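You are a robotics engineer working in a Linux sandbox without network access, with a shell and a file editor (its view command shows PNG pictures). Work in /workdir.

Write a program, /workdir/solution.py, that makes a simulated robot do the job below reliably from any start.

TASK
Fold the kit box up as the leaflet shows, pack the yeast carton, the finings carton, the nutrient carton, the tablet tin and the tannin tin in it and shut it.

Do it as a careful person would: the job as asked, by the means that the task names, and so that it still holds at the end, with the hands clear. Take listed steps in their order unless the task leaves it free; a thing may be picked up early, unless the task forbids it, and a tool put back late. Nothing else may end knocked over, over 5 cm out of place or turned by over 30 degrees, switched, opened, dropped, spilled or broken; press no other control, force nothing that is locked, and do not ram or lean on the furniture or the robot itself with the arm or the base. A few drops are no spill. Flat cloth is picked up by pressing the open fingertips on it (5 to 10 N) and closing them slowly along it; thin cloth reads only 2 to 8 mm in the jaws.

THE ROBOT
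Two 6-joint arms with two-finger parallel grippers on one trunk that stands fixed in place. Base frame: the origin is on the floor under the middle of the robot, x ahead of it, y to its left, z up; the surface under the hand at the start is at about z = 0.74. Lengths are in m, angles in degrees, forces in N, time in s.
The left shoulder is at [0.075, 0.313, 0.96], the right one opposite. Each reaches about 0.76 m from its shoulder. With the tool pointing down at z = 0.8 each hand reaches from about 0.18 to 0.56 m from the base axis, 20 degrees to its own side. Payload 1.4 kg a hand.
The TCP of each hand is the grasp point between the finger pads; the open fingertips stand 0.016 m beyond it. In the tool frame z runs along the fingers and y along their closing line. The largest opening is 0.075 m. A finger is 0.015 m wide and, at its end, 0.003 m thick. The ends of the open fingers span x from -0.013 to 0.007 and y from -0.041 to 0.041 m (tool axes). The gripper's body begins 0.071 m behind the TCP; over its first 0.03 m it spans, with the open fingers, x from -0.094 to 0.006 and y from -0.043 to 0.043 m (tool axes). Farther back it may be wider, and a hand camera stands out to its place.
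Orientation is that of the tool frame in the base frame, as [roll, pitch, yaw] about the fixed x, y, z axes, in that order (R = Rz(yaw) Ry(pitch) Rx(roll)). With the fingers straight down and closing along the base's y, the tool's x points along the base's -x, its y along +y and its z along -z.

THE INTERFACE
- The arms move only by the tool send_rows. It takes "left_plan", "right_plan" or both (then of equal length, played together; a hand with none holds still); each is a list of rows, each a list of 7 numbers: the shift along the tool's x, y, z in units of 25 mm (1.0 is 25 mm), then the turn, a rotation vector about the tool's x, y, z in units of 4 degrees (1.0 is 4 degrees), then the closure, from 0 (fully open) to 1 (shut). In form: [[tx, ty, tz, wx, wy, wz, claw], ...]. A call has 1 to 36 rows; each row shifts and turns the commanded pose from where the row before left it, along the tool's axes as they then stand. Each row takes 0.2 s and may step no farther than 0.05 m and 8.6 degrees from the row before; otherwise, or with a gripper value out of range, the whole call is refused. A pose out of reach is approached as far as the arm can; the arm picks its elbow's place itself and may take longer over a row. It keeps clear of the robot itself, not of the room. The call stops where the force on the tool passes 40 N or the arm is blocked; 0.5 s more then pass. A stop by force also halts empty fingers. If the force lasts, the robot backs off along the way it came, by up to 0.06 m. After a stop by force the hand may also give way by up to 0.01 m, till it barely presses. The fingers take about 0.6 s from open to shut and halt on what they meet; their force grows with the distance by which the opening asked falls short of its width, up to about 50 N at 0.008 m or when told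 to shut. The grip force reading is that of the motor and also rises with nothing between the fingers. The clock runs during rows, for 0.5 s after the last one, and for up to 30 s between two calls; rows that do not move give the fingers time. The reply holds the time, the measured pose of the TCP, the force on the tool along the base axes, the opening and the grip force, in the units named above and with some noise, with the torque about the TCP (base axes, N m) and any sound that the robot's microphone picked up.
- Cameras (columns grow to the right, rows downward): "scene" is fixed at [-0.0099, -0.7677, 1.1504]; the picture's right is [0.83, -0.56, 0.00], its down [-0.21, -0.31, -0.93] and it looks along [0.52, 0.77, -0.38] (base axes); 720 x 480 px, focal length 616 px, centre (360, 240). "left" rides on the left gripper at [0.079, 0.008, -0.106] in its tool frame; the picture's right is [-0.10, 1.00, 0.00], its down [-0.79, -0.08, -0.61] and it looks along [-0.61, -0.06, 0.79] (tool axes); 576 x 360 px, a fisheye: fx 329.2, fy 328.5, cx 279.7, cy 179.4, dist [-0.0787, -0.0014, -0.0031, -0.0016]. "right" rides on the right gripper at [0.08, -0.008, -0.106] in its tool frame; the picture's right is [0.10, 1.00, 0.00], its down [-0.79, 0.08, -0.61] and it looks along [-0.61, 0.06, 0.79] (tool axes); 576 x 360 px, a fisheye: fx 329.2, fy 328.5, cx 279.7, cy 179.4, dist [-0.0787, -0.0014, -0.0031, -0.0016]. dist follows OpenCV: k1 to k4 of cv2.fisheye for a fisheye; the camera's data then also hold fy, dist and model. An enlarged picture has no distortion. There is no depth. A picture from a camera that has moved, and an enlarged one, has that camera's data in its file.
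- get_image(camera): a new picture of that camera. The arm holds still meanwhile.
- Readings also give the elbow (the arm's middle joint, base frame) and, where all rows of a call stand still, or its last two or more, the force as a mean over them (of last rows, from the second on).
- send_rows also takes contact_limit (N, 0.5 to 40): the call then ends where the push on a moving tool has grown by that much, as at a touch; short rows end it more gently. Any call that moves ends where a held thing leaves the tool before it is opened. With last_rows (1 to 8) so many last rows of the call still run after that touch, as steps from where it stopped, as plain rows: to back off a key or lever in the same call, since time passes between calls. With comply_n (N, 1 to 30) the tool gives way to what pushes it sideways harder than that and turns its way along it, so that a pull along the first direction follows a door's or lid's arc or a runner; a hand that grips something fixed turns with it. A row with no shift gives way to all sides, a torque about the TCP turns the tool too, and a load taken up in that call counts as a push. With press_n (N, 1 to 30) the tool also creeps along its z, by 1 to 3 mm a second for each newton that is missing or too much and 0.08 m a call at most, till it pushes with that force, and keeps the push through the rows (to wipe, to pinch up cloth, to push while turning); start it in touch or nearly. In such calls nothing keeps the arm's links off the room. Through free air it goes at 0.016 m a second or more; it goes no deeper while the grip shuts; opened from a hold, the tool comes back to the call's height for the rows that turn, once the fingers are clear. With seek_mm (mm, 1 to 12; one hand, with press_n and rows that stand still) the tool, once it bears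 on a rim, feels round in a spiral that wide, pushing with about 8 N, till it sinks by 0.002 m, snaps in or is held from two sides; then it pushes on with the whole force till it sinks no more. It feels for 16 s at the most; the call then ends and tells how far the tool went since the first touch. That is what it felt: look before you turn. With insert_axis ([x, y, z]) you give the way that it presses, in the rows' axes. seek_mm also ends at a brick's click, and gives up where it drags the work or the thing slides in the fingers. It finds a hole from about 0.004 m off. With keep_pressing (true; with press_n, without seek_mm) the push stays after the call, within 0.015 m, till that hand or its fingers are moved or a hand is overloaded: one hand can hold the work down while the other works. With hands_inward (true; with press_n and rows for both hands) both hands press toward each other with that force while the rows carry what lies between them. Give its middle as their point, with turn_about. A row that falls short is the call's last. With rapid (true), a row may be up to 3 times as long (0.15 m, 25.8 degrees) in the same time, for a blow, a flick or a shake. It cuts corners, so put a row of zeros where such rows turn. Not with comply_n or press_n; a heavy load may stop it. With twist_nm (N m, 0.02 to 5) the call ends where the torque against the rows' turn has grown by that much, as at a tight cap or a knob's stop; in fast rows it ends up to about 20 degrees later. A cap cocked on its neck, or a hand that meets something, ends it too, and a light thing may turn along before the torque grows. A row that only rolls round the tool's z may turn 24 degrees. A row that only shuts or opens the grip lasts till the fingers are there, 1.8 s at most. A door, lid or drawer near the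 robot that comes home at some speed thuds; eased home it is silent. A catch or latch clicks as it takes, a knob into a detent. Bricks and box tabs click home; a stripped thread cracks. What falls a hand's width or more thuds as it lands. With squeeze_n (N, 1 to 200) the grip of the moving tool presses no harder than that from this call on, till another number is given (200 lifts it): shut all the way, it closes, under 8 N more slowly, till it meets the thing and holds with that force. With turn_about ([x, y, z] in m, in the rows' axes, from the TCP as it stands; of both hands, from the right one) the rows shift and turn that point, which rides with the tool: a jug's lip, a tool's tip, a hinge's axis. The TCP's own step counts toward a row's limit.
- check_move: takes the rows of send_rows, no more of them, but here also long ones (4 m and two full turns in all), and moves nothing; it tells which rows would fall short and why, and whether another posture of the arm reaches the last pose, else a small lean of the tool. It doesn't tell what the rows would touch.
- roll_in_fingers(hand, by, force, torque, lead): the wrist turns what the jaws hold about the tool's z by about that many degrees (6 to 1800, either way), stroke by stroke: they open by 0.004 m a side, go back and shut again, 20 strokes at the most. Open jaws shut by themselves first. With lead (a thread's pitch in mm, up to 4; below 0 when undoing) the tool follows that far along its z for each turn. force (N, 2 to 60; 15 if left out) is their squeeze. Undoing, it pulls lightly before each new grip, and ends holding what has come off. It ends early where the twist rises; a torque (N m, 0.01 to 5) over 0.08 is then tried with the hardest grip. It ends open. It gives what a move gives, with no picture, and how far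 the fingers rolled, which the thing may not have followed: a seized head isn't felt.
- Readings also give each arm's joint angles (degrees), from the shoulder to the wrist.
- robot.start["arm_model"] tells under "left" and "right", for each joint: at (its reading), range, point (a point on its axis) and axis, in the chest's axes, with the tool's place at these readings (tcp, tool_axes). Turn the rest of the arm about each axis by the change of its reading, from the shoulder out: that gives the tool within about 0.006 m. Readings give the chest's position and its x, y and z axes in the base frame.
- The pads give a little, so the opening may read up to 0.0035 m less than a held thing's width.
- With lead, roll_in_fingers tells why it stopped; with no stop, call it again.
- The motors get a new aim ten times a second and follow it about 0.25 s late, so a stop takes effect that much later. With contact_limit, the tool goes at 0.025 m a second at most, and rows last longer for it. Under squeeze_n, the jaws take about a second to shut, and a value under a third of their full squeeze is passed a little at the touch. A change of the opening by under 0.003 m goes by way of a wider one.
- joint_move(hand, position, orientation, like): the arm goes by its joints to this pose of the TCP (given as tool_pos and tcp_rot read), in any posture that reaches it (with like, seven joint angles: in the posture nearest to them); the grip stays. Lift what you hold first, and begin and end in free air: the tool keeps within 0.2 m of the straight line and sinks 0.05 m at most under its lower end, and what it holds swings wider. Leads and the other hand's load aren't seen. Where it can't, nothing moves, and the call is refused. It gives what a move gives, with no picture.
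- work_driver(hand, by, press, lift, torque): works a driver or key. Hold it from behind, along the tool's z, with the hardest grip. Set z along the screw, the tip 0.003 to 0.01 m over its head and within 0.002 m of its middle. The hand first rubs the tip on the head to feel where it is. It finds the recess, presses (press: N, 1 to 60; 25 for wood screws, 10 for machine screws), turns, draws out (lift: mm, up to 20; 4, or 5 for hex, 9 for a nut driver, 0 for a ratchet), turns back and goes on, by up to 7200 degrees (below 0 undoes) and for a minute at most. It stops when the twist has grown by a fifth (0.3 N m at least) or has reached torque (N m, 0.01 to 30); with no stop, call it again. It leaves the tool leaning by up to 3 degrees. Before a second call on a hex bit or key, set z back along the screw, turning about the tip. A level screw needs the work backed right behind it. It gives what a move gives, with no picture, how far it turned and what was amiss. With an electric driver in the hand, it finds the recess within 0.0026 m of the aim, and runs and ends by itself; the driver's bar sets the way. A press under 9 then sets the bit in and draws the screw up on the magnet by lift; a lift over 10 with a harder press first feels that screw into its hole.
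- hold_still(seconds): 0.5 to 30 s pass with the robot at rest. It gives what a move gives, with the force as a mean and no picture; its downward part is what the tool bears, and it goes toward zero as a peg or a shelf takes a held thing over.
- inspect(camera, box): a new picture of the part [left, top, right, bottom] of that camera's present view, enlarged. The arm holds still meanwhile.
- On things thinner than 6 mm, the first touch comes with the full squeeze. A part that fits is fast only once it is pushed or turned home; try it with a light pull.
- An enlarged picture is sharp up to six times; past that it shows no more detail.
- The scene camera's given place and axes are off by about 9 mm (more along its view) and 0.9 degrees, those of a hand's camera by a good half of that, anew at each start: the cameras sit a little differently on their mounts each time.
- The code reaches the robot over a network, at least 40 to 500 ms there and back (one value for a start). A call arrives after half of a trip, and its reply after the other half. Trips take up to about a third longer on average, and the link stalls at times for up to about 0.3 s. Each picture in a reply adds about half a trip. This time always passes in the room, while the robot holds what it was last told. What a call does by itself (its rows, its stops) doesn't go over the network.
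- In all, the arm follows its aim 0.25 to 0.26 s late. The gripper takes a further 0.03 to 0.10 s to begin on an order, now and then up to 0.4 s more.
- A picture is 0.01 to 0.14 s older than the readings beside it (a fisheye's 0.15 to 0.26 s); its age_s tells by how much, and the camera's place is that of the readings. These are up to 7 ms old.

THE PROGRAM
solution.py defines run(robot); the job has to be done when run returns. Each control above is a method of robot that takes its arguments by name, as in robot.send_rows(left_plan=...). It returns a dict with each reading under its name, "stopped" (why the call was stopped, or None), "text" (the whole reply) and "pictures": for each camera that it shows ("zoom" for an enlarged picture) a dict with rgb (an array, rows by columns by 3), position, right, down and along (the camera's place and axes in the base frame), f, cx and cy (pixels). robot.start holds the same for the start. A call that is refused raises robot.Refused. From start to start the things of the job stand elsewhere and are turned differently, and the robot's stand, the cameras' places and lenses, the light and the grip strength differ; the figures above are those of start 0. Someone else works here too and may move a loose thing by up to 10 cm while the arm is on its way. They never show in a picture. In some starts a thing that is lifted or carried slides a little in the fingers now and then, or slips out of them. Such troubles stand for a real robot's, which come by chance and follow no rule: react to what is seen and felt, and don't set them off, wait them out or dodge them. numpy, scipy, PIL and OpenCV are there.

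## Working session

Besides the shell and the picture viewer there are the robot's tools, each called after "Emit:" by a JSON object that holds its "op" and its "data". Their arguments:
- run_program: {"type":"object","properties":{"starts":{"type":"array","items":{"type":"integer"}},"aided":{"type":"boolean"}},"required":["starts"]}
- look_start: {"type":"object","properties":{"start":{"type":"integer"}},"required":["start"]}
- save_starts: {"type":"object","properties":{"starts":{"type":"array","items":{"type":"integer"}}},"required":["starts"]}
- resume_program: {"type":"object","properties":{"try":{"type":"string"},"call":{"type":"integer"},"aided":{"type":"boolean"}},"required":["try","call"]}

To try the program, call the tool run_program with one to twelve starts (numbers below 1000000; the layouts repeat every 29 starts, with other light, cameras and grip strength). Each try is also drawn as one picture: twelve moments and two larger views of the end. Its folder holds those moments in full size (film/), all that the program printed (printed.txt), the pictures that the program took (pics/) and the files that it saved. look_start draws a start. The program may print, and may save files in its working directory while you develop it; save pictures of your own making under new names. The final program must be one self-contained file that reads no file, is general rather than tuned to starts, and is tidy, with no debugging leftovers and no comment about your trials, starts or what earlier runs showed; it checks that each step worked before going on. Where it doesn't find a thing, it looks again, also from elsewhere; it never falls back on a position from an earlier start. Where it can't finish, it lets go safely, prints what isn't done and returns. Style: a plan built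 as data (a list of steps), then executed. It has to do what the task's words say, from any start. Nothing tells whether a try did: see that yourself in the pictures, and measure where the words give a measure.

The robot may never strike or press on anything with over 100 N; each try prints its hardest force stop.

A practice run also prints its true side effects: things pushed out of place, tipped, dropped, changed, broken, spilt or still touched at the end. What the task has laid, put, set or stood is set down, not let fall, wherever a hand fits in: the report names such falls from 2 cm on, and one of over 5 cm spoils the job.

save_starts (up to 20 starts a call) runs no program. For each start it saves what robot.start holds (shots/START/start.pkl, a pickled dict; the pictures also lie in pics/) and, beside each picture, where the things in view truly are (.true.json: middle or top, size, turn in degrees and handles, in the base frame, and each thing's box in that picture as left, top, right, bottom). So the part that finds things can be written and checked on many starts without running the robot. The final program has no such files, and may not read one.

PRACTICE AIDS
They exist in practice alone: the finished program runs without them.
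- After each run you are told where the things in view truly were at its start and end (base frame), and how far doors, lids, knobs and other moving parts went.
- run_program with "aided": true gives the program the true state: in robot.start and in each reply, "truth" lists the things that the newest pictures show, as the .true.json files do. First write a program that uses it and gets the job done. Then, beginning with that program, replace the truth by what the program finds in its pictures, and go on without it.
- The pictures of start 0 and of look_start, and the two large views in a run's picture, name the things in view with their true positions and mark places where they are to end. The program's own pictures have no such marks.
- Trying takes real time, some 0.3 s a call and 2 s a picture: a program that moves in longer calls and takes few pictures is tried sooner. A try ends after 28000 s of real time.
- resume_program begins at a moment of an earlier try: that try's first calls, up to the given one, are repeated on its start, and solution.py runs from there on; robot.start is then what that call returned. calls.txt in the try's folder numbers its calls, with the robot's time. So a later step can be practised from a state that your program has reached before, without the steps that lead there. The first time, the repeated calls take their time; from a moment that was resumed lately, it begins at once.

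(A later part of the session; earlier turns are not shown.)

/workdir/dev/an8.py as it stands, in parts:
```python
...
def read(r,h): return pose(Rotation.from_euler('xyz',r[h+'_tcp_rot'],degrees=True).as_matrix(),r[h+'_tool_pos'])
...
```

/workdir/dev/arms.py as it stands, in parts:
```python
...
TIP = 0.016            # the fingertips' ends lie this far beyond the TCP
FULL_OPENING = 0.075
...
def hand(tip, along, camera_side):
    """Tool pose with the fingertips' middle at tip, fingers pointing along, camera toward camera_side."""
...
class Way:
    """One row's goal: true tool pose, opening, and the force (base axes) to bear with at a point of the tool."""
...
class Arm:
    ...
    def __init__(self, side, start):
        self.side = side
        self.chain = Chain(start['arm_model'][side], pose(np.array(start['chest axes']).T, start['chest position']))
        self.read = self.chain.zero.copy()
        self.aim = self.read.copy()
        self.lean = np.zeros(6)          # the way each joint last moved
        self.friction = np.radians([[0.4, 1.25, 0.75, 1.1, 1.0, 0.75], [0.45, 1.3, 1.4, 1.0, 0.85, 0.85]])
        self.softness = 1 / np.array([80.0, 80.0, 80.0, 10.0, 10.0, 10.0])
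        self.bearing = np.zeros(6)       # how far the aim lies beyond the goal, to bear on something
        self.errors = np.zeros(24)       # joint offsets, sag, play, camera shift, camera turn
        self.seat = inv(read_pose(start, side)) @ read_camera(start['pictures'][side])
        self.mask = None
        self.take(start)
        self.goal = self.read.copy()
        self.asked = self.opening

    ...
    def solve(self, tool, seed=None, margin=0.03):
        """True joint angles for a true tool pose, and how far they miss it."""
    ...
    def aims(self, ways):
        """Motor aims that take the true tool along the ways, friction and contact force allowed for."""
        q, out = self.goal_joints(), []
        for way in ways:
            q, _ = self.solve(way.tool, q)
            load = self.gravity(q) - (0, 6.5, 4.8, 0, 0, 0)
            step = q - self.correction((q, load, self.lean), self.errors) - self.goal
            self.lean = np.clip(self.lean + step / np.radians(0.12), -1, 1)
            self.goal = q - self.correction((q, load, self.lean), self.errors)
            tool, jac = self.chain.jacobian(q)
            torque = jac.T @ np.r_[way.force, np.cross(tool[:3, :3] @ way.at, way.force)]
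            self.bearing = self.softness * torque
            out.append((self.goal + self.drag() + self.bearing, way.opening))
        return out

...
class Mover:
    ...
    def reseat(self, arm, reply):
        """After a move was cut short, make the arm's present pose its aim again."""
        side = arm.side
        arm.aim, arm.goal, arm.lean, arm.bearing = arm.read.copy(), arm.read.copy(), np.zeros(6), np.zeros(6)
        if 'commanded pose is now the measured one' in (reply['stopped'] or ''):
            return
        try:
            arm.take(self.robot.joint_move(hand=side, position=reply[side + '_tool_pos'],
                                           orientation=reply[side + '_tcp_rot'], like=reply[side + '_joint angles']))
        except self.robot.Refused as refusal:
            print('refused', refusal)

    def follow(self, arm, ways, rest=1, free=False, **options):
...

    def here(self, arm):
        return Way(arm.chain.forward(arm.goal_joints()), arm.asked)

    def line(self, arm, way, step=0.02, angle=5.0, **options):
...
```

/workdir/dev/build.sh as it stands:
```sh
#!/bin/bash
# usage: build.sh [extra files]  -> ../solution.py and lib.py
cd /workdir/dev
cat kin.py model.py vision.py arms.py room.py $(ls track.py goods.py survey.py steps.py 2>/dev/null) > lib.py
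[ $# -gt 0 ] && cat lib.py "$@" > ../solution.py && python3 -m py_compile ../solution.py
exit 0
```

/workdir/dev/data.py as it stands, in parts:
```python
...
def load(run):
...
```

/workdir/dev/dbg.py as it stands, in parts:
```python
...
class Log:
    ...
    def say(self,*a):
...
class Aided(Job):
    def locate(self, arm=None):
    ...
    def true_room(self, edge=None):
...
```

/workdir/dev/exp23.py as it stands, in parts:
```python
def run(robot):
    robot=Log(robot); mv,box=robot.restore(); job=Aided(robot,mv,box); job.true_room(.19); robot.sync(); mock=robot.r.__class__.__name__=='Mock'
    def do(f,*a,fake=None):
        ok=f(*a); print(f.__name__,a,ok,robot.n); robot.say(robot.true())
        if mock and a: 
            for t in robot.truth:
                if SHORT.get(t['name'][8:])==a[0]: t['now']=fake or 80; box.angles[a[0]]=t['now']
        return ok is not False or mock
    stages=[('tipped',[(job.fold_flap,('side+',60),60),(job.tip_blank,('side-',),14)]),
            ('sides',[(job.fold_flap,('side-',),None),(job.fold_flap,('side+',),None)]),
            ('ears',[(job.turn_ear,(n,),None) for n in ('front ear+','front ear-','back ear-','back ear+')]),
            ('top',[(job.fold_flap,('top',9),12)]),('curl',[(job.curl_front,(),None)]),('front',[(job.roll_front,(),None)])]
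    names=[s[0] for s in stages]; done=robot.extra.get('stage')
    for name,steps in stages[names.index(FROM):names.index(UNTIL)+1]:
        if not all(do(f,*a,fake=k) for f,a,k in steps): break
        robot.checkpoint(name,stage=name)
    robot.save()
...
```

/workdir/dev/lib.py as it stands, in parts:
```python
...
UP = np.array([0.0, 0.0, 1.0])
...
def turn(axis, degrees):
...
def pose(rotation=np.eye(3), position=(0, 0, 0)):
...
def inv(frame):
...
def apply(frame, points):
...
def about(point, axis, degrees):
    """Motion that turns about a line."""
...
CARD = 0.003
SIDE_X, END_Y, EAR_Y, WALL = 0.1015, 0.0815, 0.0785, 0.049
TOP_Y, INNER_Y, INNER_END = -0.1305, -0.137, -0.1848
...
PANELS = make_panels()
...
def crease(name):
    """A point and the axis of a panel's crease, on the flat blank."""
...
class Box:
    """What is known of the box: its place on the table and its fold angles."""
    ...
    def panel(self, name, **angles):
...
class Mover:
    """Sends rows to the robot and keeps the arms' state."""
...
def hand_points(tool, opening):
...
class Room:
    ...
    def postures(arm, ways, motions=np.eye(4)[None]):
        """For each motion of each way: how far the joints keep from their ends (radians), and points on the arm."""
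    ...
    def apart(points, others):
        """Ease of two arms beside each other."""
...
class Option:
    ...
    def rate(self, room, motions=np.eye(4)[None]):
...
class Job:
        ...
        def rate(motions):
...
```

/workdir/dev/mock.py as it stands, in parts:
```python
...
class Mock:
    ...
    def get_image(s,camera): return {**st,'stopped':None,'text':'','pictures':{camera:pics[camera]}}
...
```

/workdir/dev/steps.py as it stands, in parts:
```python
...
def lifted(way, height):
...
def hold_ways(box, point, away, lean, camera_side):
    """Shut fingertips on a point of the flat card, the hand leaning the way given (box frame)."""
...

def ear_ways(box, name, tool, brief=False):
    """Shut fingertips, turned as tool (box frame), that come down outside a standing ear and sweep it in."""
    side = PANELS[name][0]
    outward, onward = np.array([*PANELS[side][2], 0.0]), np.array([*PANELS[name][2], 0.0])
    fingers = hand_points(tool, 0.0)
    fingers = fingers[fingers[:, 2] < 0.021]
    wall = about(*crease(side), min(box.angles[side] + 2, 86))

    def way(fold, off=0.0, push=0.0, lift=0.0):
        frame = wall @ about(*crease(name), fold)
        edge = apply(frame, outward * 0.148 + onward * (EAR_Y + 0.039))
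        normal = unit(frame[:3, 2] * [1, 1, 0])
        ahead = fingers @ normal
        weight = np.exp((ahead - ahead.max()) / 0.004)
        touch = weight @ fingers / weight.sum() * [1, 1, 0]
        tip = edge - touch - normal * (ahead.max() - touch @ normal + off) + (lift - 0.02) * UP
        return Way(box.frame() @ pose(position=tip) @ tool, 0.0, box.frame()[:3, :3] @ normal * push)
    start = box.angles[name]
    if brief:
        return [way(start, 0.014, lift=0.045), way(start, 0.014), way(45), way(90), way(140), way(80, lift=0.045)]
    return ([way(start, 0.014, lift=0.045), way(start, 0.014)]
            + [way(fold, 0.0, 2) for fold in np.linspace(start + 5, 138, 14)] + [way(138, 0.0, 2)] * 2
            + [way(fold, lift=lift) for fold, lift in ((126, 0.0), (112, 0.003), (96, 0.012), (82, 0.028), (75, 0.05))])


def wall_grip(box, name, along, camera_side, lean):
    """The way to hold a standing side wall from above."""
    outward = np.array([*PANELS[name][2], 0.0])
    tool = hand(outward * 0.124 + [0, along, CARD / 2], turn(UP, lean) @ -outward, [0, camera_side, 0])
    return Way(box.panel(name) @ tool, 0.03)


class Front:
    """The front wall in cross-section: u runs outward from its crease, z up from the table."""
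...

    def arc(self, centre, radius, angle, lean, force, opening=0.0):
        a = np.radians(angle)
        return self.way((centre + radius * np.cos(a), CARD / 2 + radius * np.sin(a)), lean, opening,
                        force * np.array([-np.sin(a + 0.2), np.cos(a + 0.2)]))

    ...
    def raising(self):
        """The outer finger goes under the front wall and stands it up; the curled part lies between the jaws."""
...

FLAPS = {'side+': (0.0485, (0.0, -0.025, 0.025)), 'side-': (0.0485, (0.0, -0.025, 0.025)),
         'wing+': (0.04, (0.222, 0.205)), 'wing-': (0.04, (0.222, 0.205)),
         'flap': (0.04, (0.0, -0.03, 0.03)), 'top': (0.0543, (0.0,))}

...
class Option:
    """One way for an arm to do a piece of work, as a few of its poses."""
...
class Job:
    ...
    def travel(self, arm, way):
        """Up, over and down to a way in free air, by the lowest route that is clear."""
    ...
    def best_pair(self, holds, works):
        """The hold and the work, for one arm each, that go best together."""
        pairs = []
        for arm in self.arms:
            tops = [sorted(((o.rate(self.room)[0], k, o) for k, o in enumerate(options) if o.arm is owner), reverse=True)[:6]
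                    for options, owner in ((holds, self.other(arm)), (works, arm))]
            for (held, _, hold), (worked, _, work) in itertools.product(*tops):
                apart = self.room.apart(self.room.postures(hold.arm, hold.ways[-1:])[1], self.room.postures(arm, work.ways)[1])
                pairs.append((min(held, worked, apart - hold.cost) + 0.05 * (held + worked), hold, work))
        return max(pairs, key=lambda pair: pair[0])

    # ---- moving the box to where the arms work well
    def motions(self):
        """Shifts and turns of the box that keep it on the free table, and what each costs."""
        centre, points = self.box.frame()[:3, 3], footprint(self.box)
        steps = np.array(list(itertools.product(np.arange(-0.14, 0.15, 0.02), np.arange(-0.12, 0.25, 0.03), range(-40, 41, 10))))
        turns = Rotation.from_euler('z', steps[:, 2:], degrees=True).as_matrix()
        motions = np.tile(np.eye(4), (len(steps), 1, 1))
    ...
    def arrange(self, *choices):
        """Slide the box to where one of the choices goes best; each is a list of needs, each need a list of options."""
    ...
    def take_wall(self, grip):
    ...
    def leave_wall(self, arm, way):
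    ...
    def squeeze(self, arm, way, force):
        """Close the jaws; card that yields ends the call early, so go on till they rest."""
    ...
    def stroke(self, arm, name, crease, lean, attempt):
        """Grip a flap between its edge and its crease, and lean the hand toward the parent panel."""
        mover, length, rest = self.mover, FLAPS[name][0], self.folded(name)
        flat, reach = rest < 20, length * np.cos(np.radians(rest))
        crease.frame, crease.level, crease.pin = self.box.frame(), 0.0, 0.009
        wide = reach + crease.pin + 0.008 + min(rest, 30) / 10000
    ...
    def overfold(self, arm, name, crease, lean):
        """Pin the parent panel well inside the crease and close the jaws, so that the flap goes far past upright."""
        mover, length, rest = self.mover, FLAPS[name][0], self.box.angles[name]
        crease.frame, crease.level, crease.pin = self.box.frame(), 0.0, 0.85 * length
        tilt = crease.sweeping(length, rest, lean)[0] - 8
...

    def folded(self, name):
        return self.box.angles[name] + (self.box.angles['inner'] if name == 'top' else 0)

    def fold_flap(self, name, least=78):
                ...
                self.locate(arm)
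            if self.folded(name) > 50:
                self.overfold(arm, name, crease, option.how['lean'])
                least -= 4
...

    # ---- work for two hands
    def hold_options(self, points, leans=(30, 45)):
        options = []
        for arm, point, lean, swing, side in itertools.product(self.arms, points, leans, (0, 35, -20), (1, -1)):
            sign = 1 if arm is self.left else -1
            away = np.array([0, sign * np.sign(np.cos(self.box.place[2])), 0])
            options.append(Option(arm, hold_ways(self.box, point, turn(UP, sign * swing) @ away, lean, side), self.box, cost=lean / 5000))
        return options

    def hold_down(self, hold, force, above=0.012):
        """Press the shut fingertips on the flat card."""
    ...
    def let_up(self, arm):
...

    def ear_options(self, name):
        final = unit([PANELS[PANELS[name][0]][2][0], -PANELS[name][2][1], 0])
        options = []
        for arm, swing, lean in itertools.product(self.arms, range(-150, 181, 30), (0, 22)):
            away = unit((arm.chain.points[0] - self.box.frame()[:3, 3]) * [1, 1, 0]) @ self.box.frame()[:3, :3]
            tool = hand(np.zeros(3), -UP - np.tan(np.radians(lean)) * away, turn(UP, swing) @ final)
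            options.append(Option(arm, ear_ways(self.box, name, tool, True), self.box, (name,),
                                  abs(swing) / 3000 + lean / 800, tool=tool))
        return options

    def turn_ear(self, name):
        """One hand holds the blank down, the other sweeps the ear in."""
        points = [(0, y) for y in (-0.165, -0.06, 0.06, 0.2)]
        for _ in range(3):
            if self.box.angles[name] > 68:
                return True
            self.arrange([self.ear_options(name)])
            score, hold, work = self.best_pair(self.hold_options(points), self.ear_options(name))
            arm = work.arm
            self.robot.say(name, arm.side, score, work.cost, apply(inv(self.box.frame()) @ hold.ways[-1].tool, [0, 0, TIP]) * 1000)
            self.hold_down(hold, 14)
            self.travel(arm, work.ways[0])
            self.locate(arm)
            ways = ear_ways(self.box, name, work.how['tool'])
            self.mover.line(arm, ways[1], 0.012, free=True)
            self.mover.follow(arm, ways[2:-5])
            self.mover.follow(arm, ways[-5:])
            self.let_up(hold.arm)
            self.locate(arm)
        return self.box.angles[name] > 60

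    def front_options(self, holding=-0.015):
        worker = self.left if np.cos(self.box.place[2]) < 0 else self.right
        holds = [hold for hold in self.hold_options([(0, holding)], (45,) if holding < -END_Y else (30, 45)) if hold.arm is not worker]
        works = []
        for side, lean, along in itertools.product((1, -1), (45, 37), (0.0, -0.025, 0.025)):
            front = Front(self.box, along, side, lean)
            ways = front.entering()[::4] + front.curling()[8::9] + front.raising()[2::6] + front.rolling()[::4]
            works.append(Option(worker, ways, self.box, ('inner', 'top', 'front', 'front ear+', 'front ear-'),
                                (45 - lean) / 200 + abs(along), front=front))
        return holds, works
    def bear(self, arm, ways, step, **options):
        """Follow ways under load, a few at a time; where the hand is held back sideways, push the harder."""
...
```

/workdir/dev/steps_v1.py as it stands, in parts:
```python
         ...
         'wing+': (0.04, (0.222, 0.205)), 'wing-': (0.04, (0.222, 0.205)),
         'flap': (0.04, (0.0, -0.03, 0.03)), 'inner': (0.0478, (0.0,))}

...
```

```bash
cd /workdir/dev; cp steps.py steps_v2.py; python3 - <<'E'
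import re
s=open('steps.py').read()
a=s.index('def ear_ways('); b=s.index('def wall_grip(')
s=s[:a]+'''def ear_ways(box, name, camera_side, turns, lean, brief=False):
    """An open hand comes down over a standing ear and its outer finger sweeps the ear in.

    The hand turns with the ear between the two angles in turns, and leans along the box's y by lean.
    """
    side, opening = PANELS[name][0], 0.034
    outward, onward = np.array([*PANELS[side][2], 0.0]), np.array([*PANELS[name][2], 0.0])
    wall = about(*crease(side), min(box.angles[side] + 2, 87))
    slant = turn([-1, 0, 0], lean) @ turn(np.cross(UP, outward), 3)

    def way(fold, off=0.0, push=0.0, lift=0.0):
        yaw = slant @ turn(np.cross(outward, onward), np.clip(fold, *turns))
        tool = hand(np.zeros(3), yaw @ -UP, camera_side * yaw @ onward)
        finger = hand_points(tool, opening)
        finger = finger[(finger @ yaw @ UP < 0.033) & (finger @ yaw @ outward > 0)]
        frame = wall @ about(*crease(name), fold)
        normal, radial = frame[:3, 2], frame[:3, :3] @ onward
        ahead = finger @ normal
        weight = np.exp((ahead - ahead.max()) / 0.004)
        aim = apply(frame, outward * 0.126 + onward * (EAR_Y + 0.042))
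        tip = np.linalg.solve([normal, radial, UP], [aim @ normal - ahead.max() - off,
                                                     (aim - weight @ finger / weight.sum()) @ radial, 0.016 + lift])
        return Way(box.frame() @ pose(position=tip) @ tool, opening, box.frame()[:3, :3] @ normal * push)
    start = box.angles[name]
    if brief:
        return [way(start, 0.015, lift=0.05), way(start, 0.015), way(45), way(90), way(140), way(80, lift=0.05)]
    return ([way(start, 0.015, lift=0.05), way(start, 0.015), way(start, 0.005)]
            + [way(fold, 0.0, 1.5) for fold in np.linspace(start + 3, 138, 17)] + [way(138, 0.0, 1.5)] * 2
            + [way(fold, lift=lift) for fold, lift in ((126, 0.0), (112, 0.0), (96, 0.005), (82, 0.015), (72, 0.032), (68, 0.055))])


'''+s[b:]
a=s.index('    def arc(self, centre'); b=s.index('FLAPS = {')
s=s[:a]+'''    def raising(self, start):
        """The outer finger goes under the front wall's far edge and stands the wall up."""
        ways = []
        for angle in np.linspace(start, 89, 12):
            a, lean = np.radians(angle), np.interp(angle, [50, 89], [self.lean, 42])
            t, radial, normal = np.radians(lean), np.array([np.cos(a), np.sin(a)]), np.array([-np.sin(a), np.cos(a)])
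            beyond = np.interp(angle, [20, 40], [0.012, 0.019])
            tip = (0, CARD / 2) + 0.056 * radial - CARD / 2 * normal - beyond * np.array([np.sin(t), np.cos(t)])
            if angle + lean > 90:
                tip = (0, CARD / 2) + (0.056 - beyond) * radial - CARD / 2 * normal
            force = np.interp(angle, [start, 55, 89], [1, 6, 7.5]) * np.array([-np.cos(t / 2), np.sin(t) * np.cos(a)])
            ways.append(self.way((tip[0], max(tip[1], 0.008)), lean, FULL_OPENING, force))
        return [Way(pose(position=self.frame[:3, :3] @ [0, -back, rise]) @ ways[0].tool, FULL_OPENING)
                for back, rise in ((0.035, 0.075), (0.022, 0.02), (0.012, 0.0))] + ways

    def rolling(self):
        """The inner finger rolls the inner wall down while the outer one keeps the front wall upright."""
        ways = [self.way((CARD / 2, 0.036), 44, 0.056, (-7.5, 0))]
        for roll in np.arange(80, 171, 10.0):
            r, top = np.radians(roll), np.radians(np.interp(roll, [125, 180], [0, 60]))
            lead = (np.array([0, WALL + CARD / 2]) + 0.0065 * np.array([-np.sin(top), np.cos(top)])
                    + 0.037 * np.array([-np.sin(r), np.cos(r)]) + CARD / 2 * np.array([np.cos(r), np.sin(r)]))
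            lean = np.interp(roll, [80, 110, 135, 160], [38, 20, 8, 0])
            span = (CARD / 2 - lead[0]) / np.cos(np.radians(lean))
            ways.append(self.way((CARD / 2, lead[1] - span * np.sin(np.radians(lean))), lean, span,
                                 (np.interp(roll, [80, 135, 165], [-7.5, -6.5, -2]), np.interp(roll, [80, 135, 170], [0, -7, -5]))))
        return ways


def front_lifting(box, along, camera_side, lean):
    """A hand takes the standing inner wall from above and lifts the front wall by it."""
    tool = hand([along, INNER_Y - 0.026, CARD / 2], [0, 1, 0], [camera_side, 0, 0])
    start, fold = box.angles['front'], box.angles['inner']
    return [Way(box.panel('inner', front=angle, inner=np.interp(angle, [start, 54], [fold, 36 + lean - box.angles['top']])) @ tool,
                0.03, [0, 0, np.interp(angle, [start, start + 14], [0, 6])]) for angle in np.linspace(start, 54, 13)]


'''+s[b:]
s=s.replace("'top': (0.0543, (0.0,))}","'inner': (0.0478, (0.0,))}")
s=s.replace("""return self.box.angles[name] + (self.box.angles['inner'] if name == 'top' else 0)""","""return self.box.angles[name] + (self.box.angles['top'] if name == 'inner' else 0)""")
s=s.replace("if self.folded(name) > 50:\n                self.overfold","if self.folded(name) > 66:\n                self.overfold")
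s=s.replace("mover, length, rest = self.mover, FLAPS[name][0], self.box.angles[name]\n        crease.frame, crease.level, crease.pin = self.box.frame(), 0.0, 0.85","mover, length, rest = self.mover, FLAPS[name][0], self.folded(name)\n        crease.frame, crease.level, crease.pin = self.box.frame(), 0.0, 0.85")
s=s.replace("""    def hold_options(self, points, leans=(30, 45)):
        options = []
        for arm, point, lean, swing, side in itertools.product(self.arms, points, leans, (0, 35, -20), (1, -1)):
            sign = 1 if arm is self.left else -1
            away = np.array([0, sign * np.sign(np.cos(self.box.place[2])), 0])
            options.append(Option(arm, hold_ways(self.box, point, turn(UP, sign * swing) @ away, lean, side), self.box, cost=lean / 5000))
        return options
""","""    def own_side(self, arm):
        \"\"\"The way along the box's y toward this arm's side.\"\"\"
        return (1 if arm is self.left else -1) * np.sign(np.cos(self.box.place[2]))

    def hold_options(self, points, leans=(30, 45), near=None):
        options = []
        for arm, point, lean, swing, side in itertools.product(self.arms, points, leans, (0, 35, -20), (1, -1)):
            away = turn(UP, swing if arm is self.left else -swing) @ [0, self.own_side(arm), 0]
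            cost = lean / 5000 + (0 if near is None else max(0, np.linalg.norm(np.subtract(point, near)) - 0.15) / 2)
            options.append(Option(arm, hold_ways(self.box, point, away, lean, side), self.box, cost=cost))
        return options
""")
a=s.index('    def ear_options(')
s=s[:a]+'''    def ear_options(self, name):
        options = []
        for arm, side, turns, lean in itertools.product(self.arms, (1, -1), ((0, 90), (25, 90), (0, 55), (25, 55)), (0, 20)):
            how = (side, turns, lean * self.own_side(arm))
            options.append(Option(arm, ear_ways(self.box, name, *how, True), self.box, (name, PANELS[name][0]),
                                  turns[0] / 1200 + (90 - turns[1]) / 2000 + lean / 1500, how=how))
        return options

    def turn_ear(self, name):
        """One hand holds the blank down, the other sweeps the ear in."""
        points = [(0, y) for y in (-0.165, -0.11, -0.05, 0.0, 0.05, 0.11, 0.17)]
        near = (PANELS[PANELS[name][0]][1][0], PANELS[name][1][1])
        for _ in range(3):
            if self.box.angles[name] > 66:
                return True
            self.arrange([self.ear_options(name)])
            score, hold, work = self.best_pair(self.hold_options(points, near=near), self.ear_options(name))
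            arm = work.arm
            self.robot.say(name, arm.side, score, work.how['how'], apply(inv(self.box.frame()) @ hold.ways[-1].tool, [0, 0, TIP]) * 1000)
            self.hold_down(hold, 18)
            self.travel(arm, work.ways[0])
            self.locate(arm)
            ways = ear_ways(self.box, name, *work.how['how'])
            self.mover.line(arm, ways[1], 0.012, free=True)
            self.mover.follow(arm, ways[2:8])
            self.mover.follow(arm, ways[8:-6])
            self.mover.follow(arm, ways[-6:])
            self.let_up(hold.arm)
            self.locate(arm)
        return self.box.angles[name] > 58

    def front_holds(self):
        return [hold for hold in self.hold_options([(0, y) for y in (-0.015, 0.005, 0.025)], near=(0, -0.165))
                if self.own_side(hold.arm) > 0]

    def lift_options(self):
        return [Option(arm, [lifted(ways[0], 0.04)] + ways[::6], self.box, ('inner', 'top', 'front'), (30 - lean) / 300 + abs(along),
                       how=(along, side, lean))
                for arm in self.arms if self.own_side(arm) < 0
                for along, side, lean in itertools.product((0.0, -0.025, 0.025), (1, -1), (30, 18))
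                for ways in [front_lifting(self.box, along, side, lean)]]

    def lift_front(self):
        """Break the front wall's crease in, so that a finger can get under the wall."""
        mover = self.mover
        for _ in range(3):
            if self.box.angles['front'] > 17:
                return True
            self.arrange([self.front_holds(), self.lift_options(), self.roll_options()])
            score, hold, work = self.best_pair(self.front_holds(), self.lift_options())
            arm = work.arm
            self.robot.say('lift', score, work.how['how'], apply(inv(self.box.frame()) @ hold.ways[-1].tool, [0, 0, TIP]) * 1000)
            self.hold_down(hold, 20)
            self.take_wall(work)
            ways = front_lifting(self.box, *work.how['how'])
            mover.bear(arm, [Way(way.tool, 0.0, way.force) for way in ways[1:]], 4)
            mover.follow(arm, [Way(way.tool, 0.0) for way in ways[:4:-1]])
            self.leave_wall(arm, Way(ways[5].tool, 0.03))
            self.let_up(hold.arm)
            self.locate(arm)
        return False

    def roll_options(self):
        options = []
        for arm, side, lean, along in itertools.product(self.arms, (1, -1), (42, 35), (0.0, -0.025, 0.025)):
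            if self.own_side(arm) < 0:
                front = Front(self.box, along, side, lean)
                options.append(Option(arm, front.raising(max(20, self.box.angles['front']))[::7] + front.rolling()[::5], self.box,
                                      ('inner', 'top', 'front', 'front ear+', 'front ear-'), (42 - lean) / 200 + abs(along), front=front))
        return options

    def roll_front(self):
        mover = self.mover
        score, hold, work = self.best_pair(self.front_holds(), self.roll_options())
        worker, front = work.arm, work.how['front']
        self.robot.say('front', score, front.lean, front.along, front.camera_side)
        self.hold_down(hold, 20)
        self.travel(worker, work.ways[0])
        self.locate(worker)
        front.frame = self.box.frame()
        ways = front.raising(self.box.angles['front'])
        mover.line(worker, ways[1], 0.012, free=True)
        mover.line(worker, ways[2], 0.008, free=True)
        mover.bear(worker, ways[3:], 3, keep=True)
        self.robot.get_image(camera=worker.side); self.robot.get_image(camera=hold.arm.side)
        mover.bear(worker, front.rolling()[:6], 1, keep=True, squeeze_n=40)
        self.robot.get_image(camera=worker.side); self.robot.get_image(camera=hold.arm.side)
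        mover.bear(worker, front.rolling()[6:], 1, squeeze_n=40)
        self.squeeze(worker, front.way((CARD / 2, 0.018), 0, 0.009, (-2, -5), ask=0.0), 40)
        self.squeeze(worker, front.way((CARD / 2, 0.014), 0, 0.009, (-2, -15), ask=0.0), 40)
        self.robot.get_image(camera=worker.side); self.robot.get_image(camera=hold.arm.side)
        mover.follow(worker, [front.way((0.012, 0.02), 0, 0.03)], rest=4)
        mover.line(worker, front.way((0.012, 0.09), 0, 0.03), free=True)
        self.let_up(hold.arm)
        self.locate(worker)
'''
open('steps.py','w').write(s)
s=open('arms.py').read()
s=s.replace("""        self.bearing = np.zeros(6)       # how far the aim lies beyond the goal, to bear on something
""","""        self.bearing = np.zeros(6)       # how far the aim lies beyond the goal, to bear on something
        self.bias = np.zeros(6)          # and how much farther, for a load that was not foreseen
""")
s=s.replace("self.bearing = self.softness * torque","self.bearing = self.softness * torque + self.bias")
s=s.replace("arm.aim, arm.goal, arm.lean, arm.bearing = arm.read.copy(), arm.read.copy(), np.zeros(6), np.zeros(6)","arm.aim, arm.goal = arm.read.copy(), arm.read.copy()\n        arm.lean, arm.bearing, arm.bias = np.zeros((3, 6))")
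s=s.replace("""    def here(self, arm):""","""    def bear(self, arm, ways, step, keep=False, **options):
        \"\"\"Follow ways under load, a few at a time; a joint that is held back pushes the harder.\"\"\"
        most = arm.softness * [2.5, 2.5, 2.0, 1.0, 0.9, 0.3]
        for k in range(0, len(ways), step):
            if not self.follow(arm, ways[k:k + step], **options):
                arm.bias = np.clip(arm.bias + 0.7 * (arm.goal - arm.read), -most, most)
        if not keep:
            arm.bias = np.zeros(6)

    def here(self, arm):""")
open('arms.py','w').write(s)
s=open('exp23.py').read()
s=s.replace("('top',[(job.fold_flap,('top',9),12)]),('curl',[(job.curl_front,(),None)]),('front',[(job.roll_front,(),None)])]","('top',[(job.fold_flap,('inner',70),None)]),('lift',[(job.lift_front,(),None)]),('front',[(job.roll_front,(),None)])]")
s=s.replace("        return ok is not False or mock","        if mock and f.__name__=='lift_front': box.angles['front']=22; [t.update(now=22) for t in robot.truth if t['name'].endswith('front wall')]\n        return ok is not False or mock")
s=s.replace("(job.fold_flap,('side-',),None),(job.fold_flap,('side+',),None)","(job.fold_flap,('side-',72),None),(job.fold_flap,('side+',72),None)")
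open('exp23.py','w').write(s)
E
./build.sh dbg.py state.py exp23.py; time python3 mock.py runs/037_start12 156 | uniq | tail -30; grep '^#' /tmp/mock/trace.txt | uniq | cut -c1-170 | grep -v '^# side' | uniq | head -50
```

```text
fold_flap ('side-', 72) True 156
fold_flap ('side+', 72) True 156
CHECKPOINT sides call 156
turn_ear ('front ear+',) False 196
turn_ear ('front ear-',) False 238
turn_ear ('back ear-',) False 281
turn_ear ('back ear+',) False 323
CHECKPOINT ears call 323
fold_flap ('inner', 70) False 453
CHECKPOINT top call 453
lift_front () False 537
CHECKPOINT lift call 537
roll_front () None 573
CHECKPOINT front call 573
mock calls 360
# {box: (382, -115, 741, -165.0, 0), side+: 82.0, front ear+: -2.4, back ear+: -2.5, side-: 80.6, wing-: 1.4, back ear-: -0.9, front ear-: -0.9}
# {box: (382, -115, 741, -165.0, 0), side+: 82.0, front ear+: -2.4, back ear+: -2.5, side-: 80, wing-: 1.4, back ear-: -0.9, front ear-: -0.9}
# front ear+ left 0.01 (1, (0, 90), np.float64(-20.0)) [-0.  0.  5.]
# {box: (382, -115, 741, -165.0, 0), side+: 80, front ear+: -2.4, back ear+: -2.5, side-: 80, wing-: 1.4, back ear-: -0.9, front ear-: -0.9}
# front ear- left 0.11 (1, (0, 55), np.float64(-20.0)) [-0.  0.  5.]
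# {box: (382, -115, 741, -165.0, 0), side+: 80, front ear+: 80, back ear+: -2.5, side-: 80, wing-: 1.4, back ear-: -0.9, front ear-: -0.9}
# back ear- right -0.15 (1, (0, 90), np.float64(0.0)) [-0. 50.  5.]
# {box: (382, -115, 741, -165.0, 0), side+: 80, front ear+: 80, back ear+: -2.5, side-: 80, wing-: 1.4, back ear-: -0.9, front ear-: 80}
# back ear+ right -0.12 (-1, (0, 55), np.float64(20.0)) [-0. 50.  5.]
# {box: (382, -115, 741, -165.0, 0), side+: 80, front ear+: 80, back ear+: -2.5, side-: 80, wing-: 1.4, back ear-: 80, front ear-: 80}
# arrange [0.01] [0.01] [0. 0. 0.] 0.00
# inner right 49 [0.01] [   0. -137.    0.] [1. 0. 0.]
# arrange [0.01] [0.01] [0. 0. 0.] 0.00
# inner right 49 [0.01] [   0. -137.    0.] [1. 0. 0.]
# arrange [0.01] [0.01] [0. 0. 0.] 0.00
# inner right 49 [0.01] [   0. -137.    0.] [1. 0. 0.]
# arrange [0.01] [0.01] [0. 0. 0.] 0.00
# inner right 49 [0.01] [   0. -137.    0.] [1. 0. 0.]
# arrange [0.01] [0.01] [0. 0. 0.] 0.00
# inner right 49 [0.01] [   0. -137.    0.] [1. 0. 0.]
# arrange [0.01] [0.01] [0. 0. 0.] 0.00
# {box: (382, -115, 741, -165.0, 0), side+: 80, front ear+: 80, back ear+: 80, side-: 80, wing-: 1.4, back ear-: 80, front ear-: 80}
# arrange [0.04] [0.1] [ 0. 30.  0.] 10.00
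# lift 0.05 (0.025, -1, 18) [ -0. -15.   5.]
# arrange [0.04] [0.1] [ 0. 30.  0.] 10.00
# lift 0.05 (0.025, -1, 18) [ -0. -15.   5.]
# arrange [0.04] [0.1] [ 0. 30.  0.] 10.00
# lift 0.05 (0.025, -1, 18) [ -0. -15.   5.]
# {box: (382, -115, 741, -165.0, 0), side+: 80, front ear+: 80, back ear+: 80, inner: 80, side-: 80, wing-: 1.4, back ear-: 80, front ear-: 80}
# front 0.09 42 0.00 1
# {box: (382, -115, 741, -165.0, 0), side+: 80, front ear+: 80, back ear+: 80, front: 22, inner: 80, side-: 80, wing-: 1.4, back ear-: 80, front ear-: 80}
real	0m33.921s
user	0m31.818s
sys	0m1.937s
```

```bash
cd /workdir/dev; cat > t5.py <<'E'
import pickle,sys
from lib import *
np.set_printoptions(precision=2,suppress=True,linewidth=200)
exec(open('dbg.py').read())
def setup(ck):
    d=pickle.load(open(ck,'rb'))
    class R:
        start=d['start']; Refused=Exception; truth=list({t['name']:t for t in d['start'].get('truth',[])+d['truth']}.values()); extra=d['extra']
        def say(s,*a): print(*a)
    r=R(); mv=Mover(r)
    for s,a in mv.arms.items(): a.__dict__.update(d['arms'][s])
    box=Box(0,0,0,0); box.__dict__.update(d['box']); job=Aided(r,mv,box); job.true_room(.19)
    return job,box
if __name__=='__main__':
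    job,box=setup('/workdir/runs/037_start12/ck_sides.pkl')
    box.angles.update({'front ear+':80,'front ear-':80})
    name='back ear-'
    points = [(0, y) for y in (-0.165, -0.11, -0.05, 0.0, 0.05, 0.11, 0.17)]
    near = (PANELS[PANELS[name][0]][1][0], PANELS[name][1][1])
    H=job.hold_options(points,near=near); W=job.ear_options(name)
    for arm in job.arms:
        for o in sorted([o for o in H if o.arm is arm],key=lambda o:-o.rate(job.room)[0])[:6]: print(arm.side,'hold',o.rate(job.room),round(o.cap,2),round(o.cost,2),apply(inv(box.frame())@o.ways[-1].tool,[0,0,TIP]),o.ways[-1].tool[:3,2])
        for o in sorted([o for o in W if o.arm is arm],key=lambda o:-o.rate(job.room)[0])[:6]: print(arm.side,'work',o.rate(job.room),round(o.cap,2),round(o.cost,2),o.how)
E
python3 t5.py
```

```text
right hold [0.1] 0.15 0.01 [-0.  0.  0.] [ 0.2  0.5 -0.9]
right hold [0.1] 0.15 0.01 [-0.   0.1  0. ] [-0.1  0.5 -0.9]
right hold [0.1] 0.15 0.01 [-0.  0.  0.] [ 0.2  0.5 -0.9]
right hold [0.1] 0.15 0.01 [-0.   0.1  0. ] [-0.1  0.5 -0.9]
right hold [0.1] 0.15 0.01 [-0.   0.1  0. ] [ 0.2  0.5 -0.9]
right hold [0.1] 0.15 0.01 [-0.   0.2  0. ] [-0.1  0.5 -0.9]
right work [0.1] 0.15 0.0 {'how': (1, (0, 90), np.float64(0.0))}
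right work [0.1] 0.15 0.01 {'how': (1, (0, 90), np.float64(20.0))}
right work [0.1] 0.15 0.02 {'how': (1, (0, 55), np.float64(0.0))}
right work [0.1] 0.15 0.02 {'how': (1, (25, 90), np.float64(0.0))}
right work [0.1] 0.15 0.03 {'how': (1, (0, 55), np.float64(20.0))}
right work [0.1] 0.15 0.04 {'how': (1, (25, 55), np.float64(0.0))}
left hold [0.1] 0.15 0.01 [-0.  0.  0.] [ 0.4 -0.3 -0.9]
left hold [0.1] 0.15 0.01 [-0.   0.1  0. ] [ 0.4 -0.3 -0.9]
left hold [0.1] 0.15 0.01 [-0.  0.  0.] [ 0.5 -0.5 -0.7]
left hold [0.1] 0.15 0.01 [-0.   0.1  0. ] [ 0.5 -0.5 -0.7]
left hold [0.1] 0.15 0.01 [-0.   0.2  0. ] [ 0.5 -0.5 -0.7]
left hold [0.1] 0.15 0.01 [-0.  0.  0.] [ 0.1 -0.5 -0.9]
left work [-0.5] 0.15 0.03 {'how': (1, (25, 90), np.float64(-20.0))}
left work [-0.5] 0.15 0.05 {'how': (1, (25, 55), np.float64(-20.0))}
left work [-0.6] 0.15 0.01 {'how': (1, (0, 90), np.float64(-20.0))}
left work [-0.6] 0.15 0.03 {'how': (1, (0, 55), np.float64(-20.0))}
left work [-0.8] 0.15 0.03 {'how': (-1, (25, 90), np.float64(-20.0))}
left work [-0.8] 0.15 0.05 {'how': (-1, (25, 55), np.float64(-20.0))}
```

```bash
cd /workdir/dev; python3 - <<'E'
s=open('steps.py').read()
a=s.index('        pairs = []\n        for arm in self.arms:\n            tops'); b=s.index('    # ---- moving the box to where')
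s=s[:a]+'''        rates = {option: option.rate(self.room)[0] for option in holds + works}
        clouds = {option: self.room.postures(option.arm, option.ways[-1:] if option in holds else option.ways)[1] for option in rates}
        best = (-np.inf, None, None)
        for hold, work in sorted(((h, w) for h in holds for w in works if h.arm is not w.arm), key=lambda p: -min(rates[p[0]], rates[p[1]])):
            least, both = min(rates[hold], rates[work]), 0.05 * (rates[hold] + rates[work])
            if least + both > best[0]:
                score = min(least, self.room.apart(clouds[hold], clouds[work]) - hold.cost - work.cost) + both
                best = max(best, (score, hold, work), key=lambda pair: pair[0])
        return best

'''+s[b:]
open('steps.py','w').write(s)
E
./build.sh dbg.py state.py exp23.py; time python3 mock.py runs/037_start12 156 | uniq | tail -1; grep '^#' /tmp/mock/trace.txt | grep -v '{box' | awk '!s[$0]++' | cut -c1-170
```

```text
mock calls 352
# front ear+ left 0.15 (1, (0, 90), np.float64(-0.0)) [-0. 50.  5.]
# front ear- right 0.15 (1, (0, 90), np.float64(20.0)) [  -0. -165.    5.]
# back ear- right 0.15 (1, (0, 90), np.float64(0.0)) [ -0. -50.   5.]
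# back ear+ right 0.15 (-1, (0, 90), np.float64(20.0)) [ -0. -50.   5.]
# arrange [0.01] [0.01] [0. 0. 0.] 0.00
# inner right 49 [0.01] [   0. -137.    0.] [1. 0. 0.]
# arrange [0.04] [0.1] [ 0. 30.  0.] 10.00
# lift 0.05 (0.025, -1, 18) [ -0. -15.   5.]
# front 0.09 42 0.00 1
real	0m35.814s
user	0m33.400s
sys	0m2.138s
```

Emit:
{"op": "resume_program", "data": {"try": "037_start12", "call": 156, "aided": true}}

```text
start 12: the program ran to its end; ended at 671 s after 133 calls; force stops 0; side effects: none; picture: runs/040_start12/film.png
truly, at the start (base frame, m): kit box middle [0.392, -0.08, 0.741], turned 173.0 degrees; yeast carton middle [0.502, 0.306, 0.754], turned -12.0 degrees; kit box inside top [0.392, -0.082, 0.743], turned 173.0 degrees; finings carton middle [0.528, 0.227, 0.755], turned -12.0 degrees; nutrient carton middle [0.472, 0.165, 0.755], turned -12.0 degrees; tablet tin middle [0.594, 0.287, 0.755], turned -12.0 degrees; tannin tin middle [0.564, 0.146, 0.755], turned -12.0 degrees; kit box right side middle [0.267, -0.064, 0.741], turned to 0.0 degrees (shut 90.0, open 0.0); kit box right front ear middle [0.281, 0.042, 0.741], turned to -0.0 degrees (shut 90.0, open 0.0); kit box right back ear middle [0.254, -0.169, 0.741], turned to 0.0 degrees (shut 90.0, open 0.0); kit box front wall middle [0.406, 0.025, 0.741], turned to -0.0 degrees (shut 90.0, open 0.0); kit box wall top middle [0.409, 0.053, 0.741], turned to -0.0 degrees (shut 90.0, open 0.0); kit box inner wall middle [0.413, 0.08, 0.741], turned to -0.0 degrees (shut 90.0, open 0.0); kit box back wall middle [0.379, -0.186, 0.741], turned to -0.0 degrees (shut 90.0, open 0.0); kit box right lid wing middle [0.251, -0.274, 0.741], turned to 0.0 degrees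 (shut 90.0, open 0.0); kit box left side middle [0.518, -0.096, 0.741], turned to 0.0 degrees (shut 90.0, open 0.0)
truly, at the end (base frame, m): kit box middle [0.4, -0.23, 0.741], turned -167.0 degrees; yeast carton middle [0.502, 0.306, 0.754], turned -12.0 degrees; kit box inside top [0.401, -0.232, 0.743], turned -167.0 degrees; finings carton middle [0.528, 0.227, 0.755], turned -12.0 degrees; nutrient carton middle [0.472, 0.165, 0.755], turned -12.0 degrees; tablet tin middle [0.594, 0.287, 0.755], turned -12.0 degrees; tannin tin middle [0.564, 0.146, 0.755], turned -12.0 degrees; kit box right back ear middle [0.335, -0.344, 0.77], turned to 45.5 degrees (shut 90.0, open 0.0); kit box right front ear middle [0.304, -0.165, 0.772], turned to 76.8 degrees (shut 90.0, open 0.0); kit box right side middle [0.296, -0.253, 0.765], turned to 76.1 degrees (shut 90.0, open 0.0); kit box front wall middle [0.377, -0.126, 0.742], turned to 0.2 degrees (shut 90.0, open 0.0); kit box back wall middle [0.424, -0.334, 0.742], turned to 0.0 degrees (shut 90.0, open 0.0); kit box wall top middle [0.371, -0.099, 0.742], turned to -0.1 degrees (shut 90.0, open 0.0); kit box left front ear middle [0.467, -0.126, 0.776], turned to 71.9 degrees (shut 90.0, open 0.0); kit box inner wall middle [0.365, -0.072, 0.742], turned to 0.1 degrees (shut 90.0, open 0.0); kit box left back ear middle [0.504, -0.289, 0.776], turned to 86.9 degrees (shut 90.0, open 0.0)
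truly, parts that move: kit box right side turns from 90 (shut) to 0 (open) degrees: 0 at the start, 0 to 130.7 on the way, 76.1 at the end; kit box right front ear turns from 90 (shut) to 0 (open) degrees: -0 at the start, -1.2 to 147.3 on the way, 76.8 at the end; kit box right back ear turns from 90 (shut) to 0 (open) degrees: 0 at the start, -1 to 78.2 on the way, 45.5 at the end; kit box front wall turns from 90 (shut) to 0 (open) degrees: -0 at the start, -0.1 to 0.8 on the way, 0.2 at the end; kit box wall top turns from 90 (shut) to 0 (open) degrees: -0 at the start, -0.2 to -0 on the way, -0.1 at the end; kit box inner wall turns from 90 (shut) to 0 (open) degrees: -0 at the start, -0 to 0.2 on the way, 0.1 at the end; kit box back wall turns from 90 (shut) to 0 (open) degrees: -0 at the start, -0.1 to 0.5 on the way, 0 at the end; kit box right lid wing turns from 90 (shut) to 0 (open) degrees: 0 at the start, 0 to 0.1 on the way, 0.1 at the end
fold_flap ('side-', 72) True 171
fold_flap ('side+', 72) True 199
CHECKPOINT sides call 199
turn_ear ('front ear+',) True 212
  STOP 217 row 10 (left hand): the arm was blocked
turn_ear ('front ear-',) True 238
  STOP 242 row 10 (left hand): the arm was blocked (hand on something outside)
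turn_ear ('back ear-',) True 251
  STOP 254 row 10 (left hand): the arm was blocked (hand on something outside)
  STOP 268 row 10 (left hand): the arm was blocked (hand on something outside)
  STOP 281 row 10 (left hand): the arm was blocked (hand on something outside)
turn_ear ('back ear+',) False 289
```

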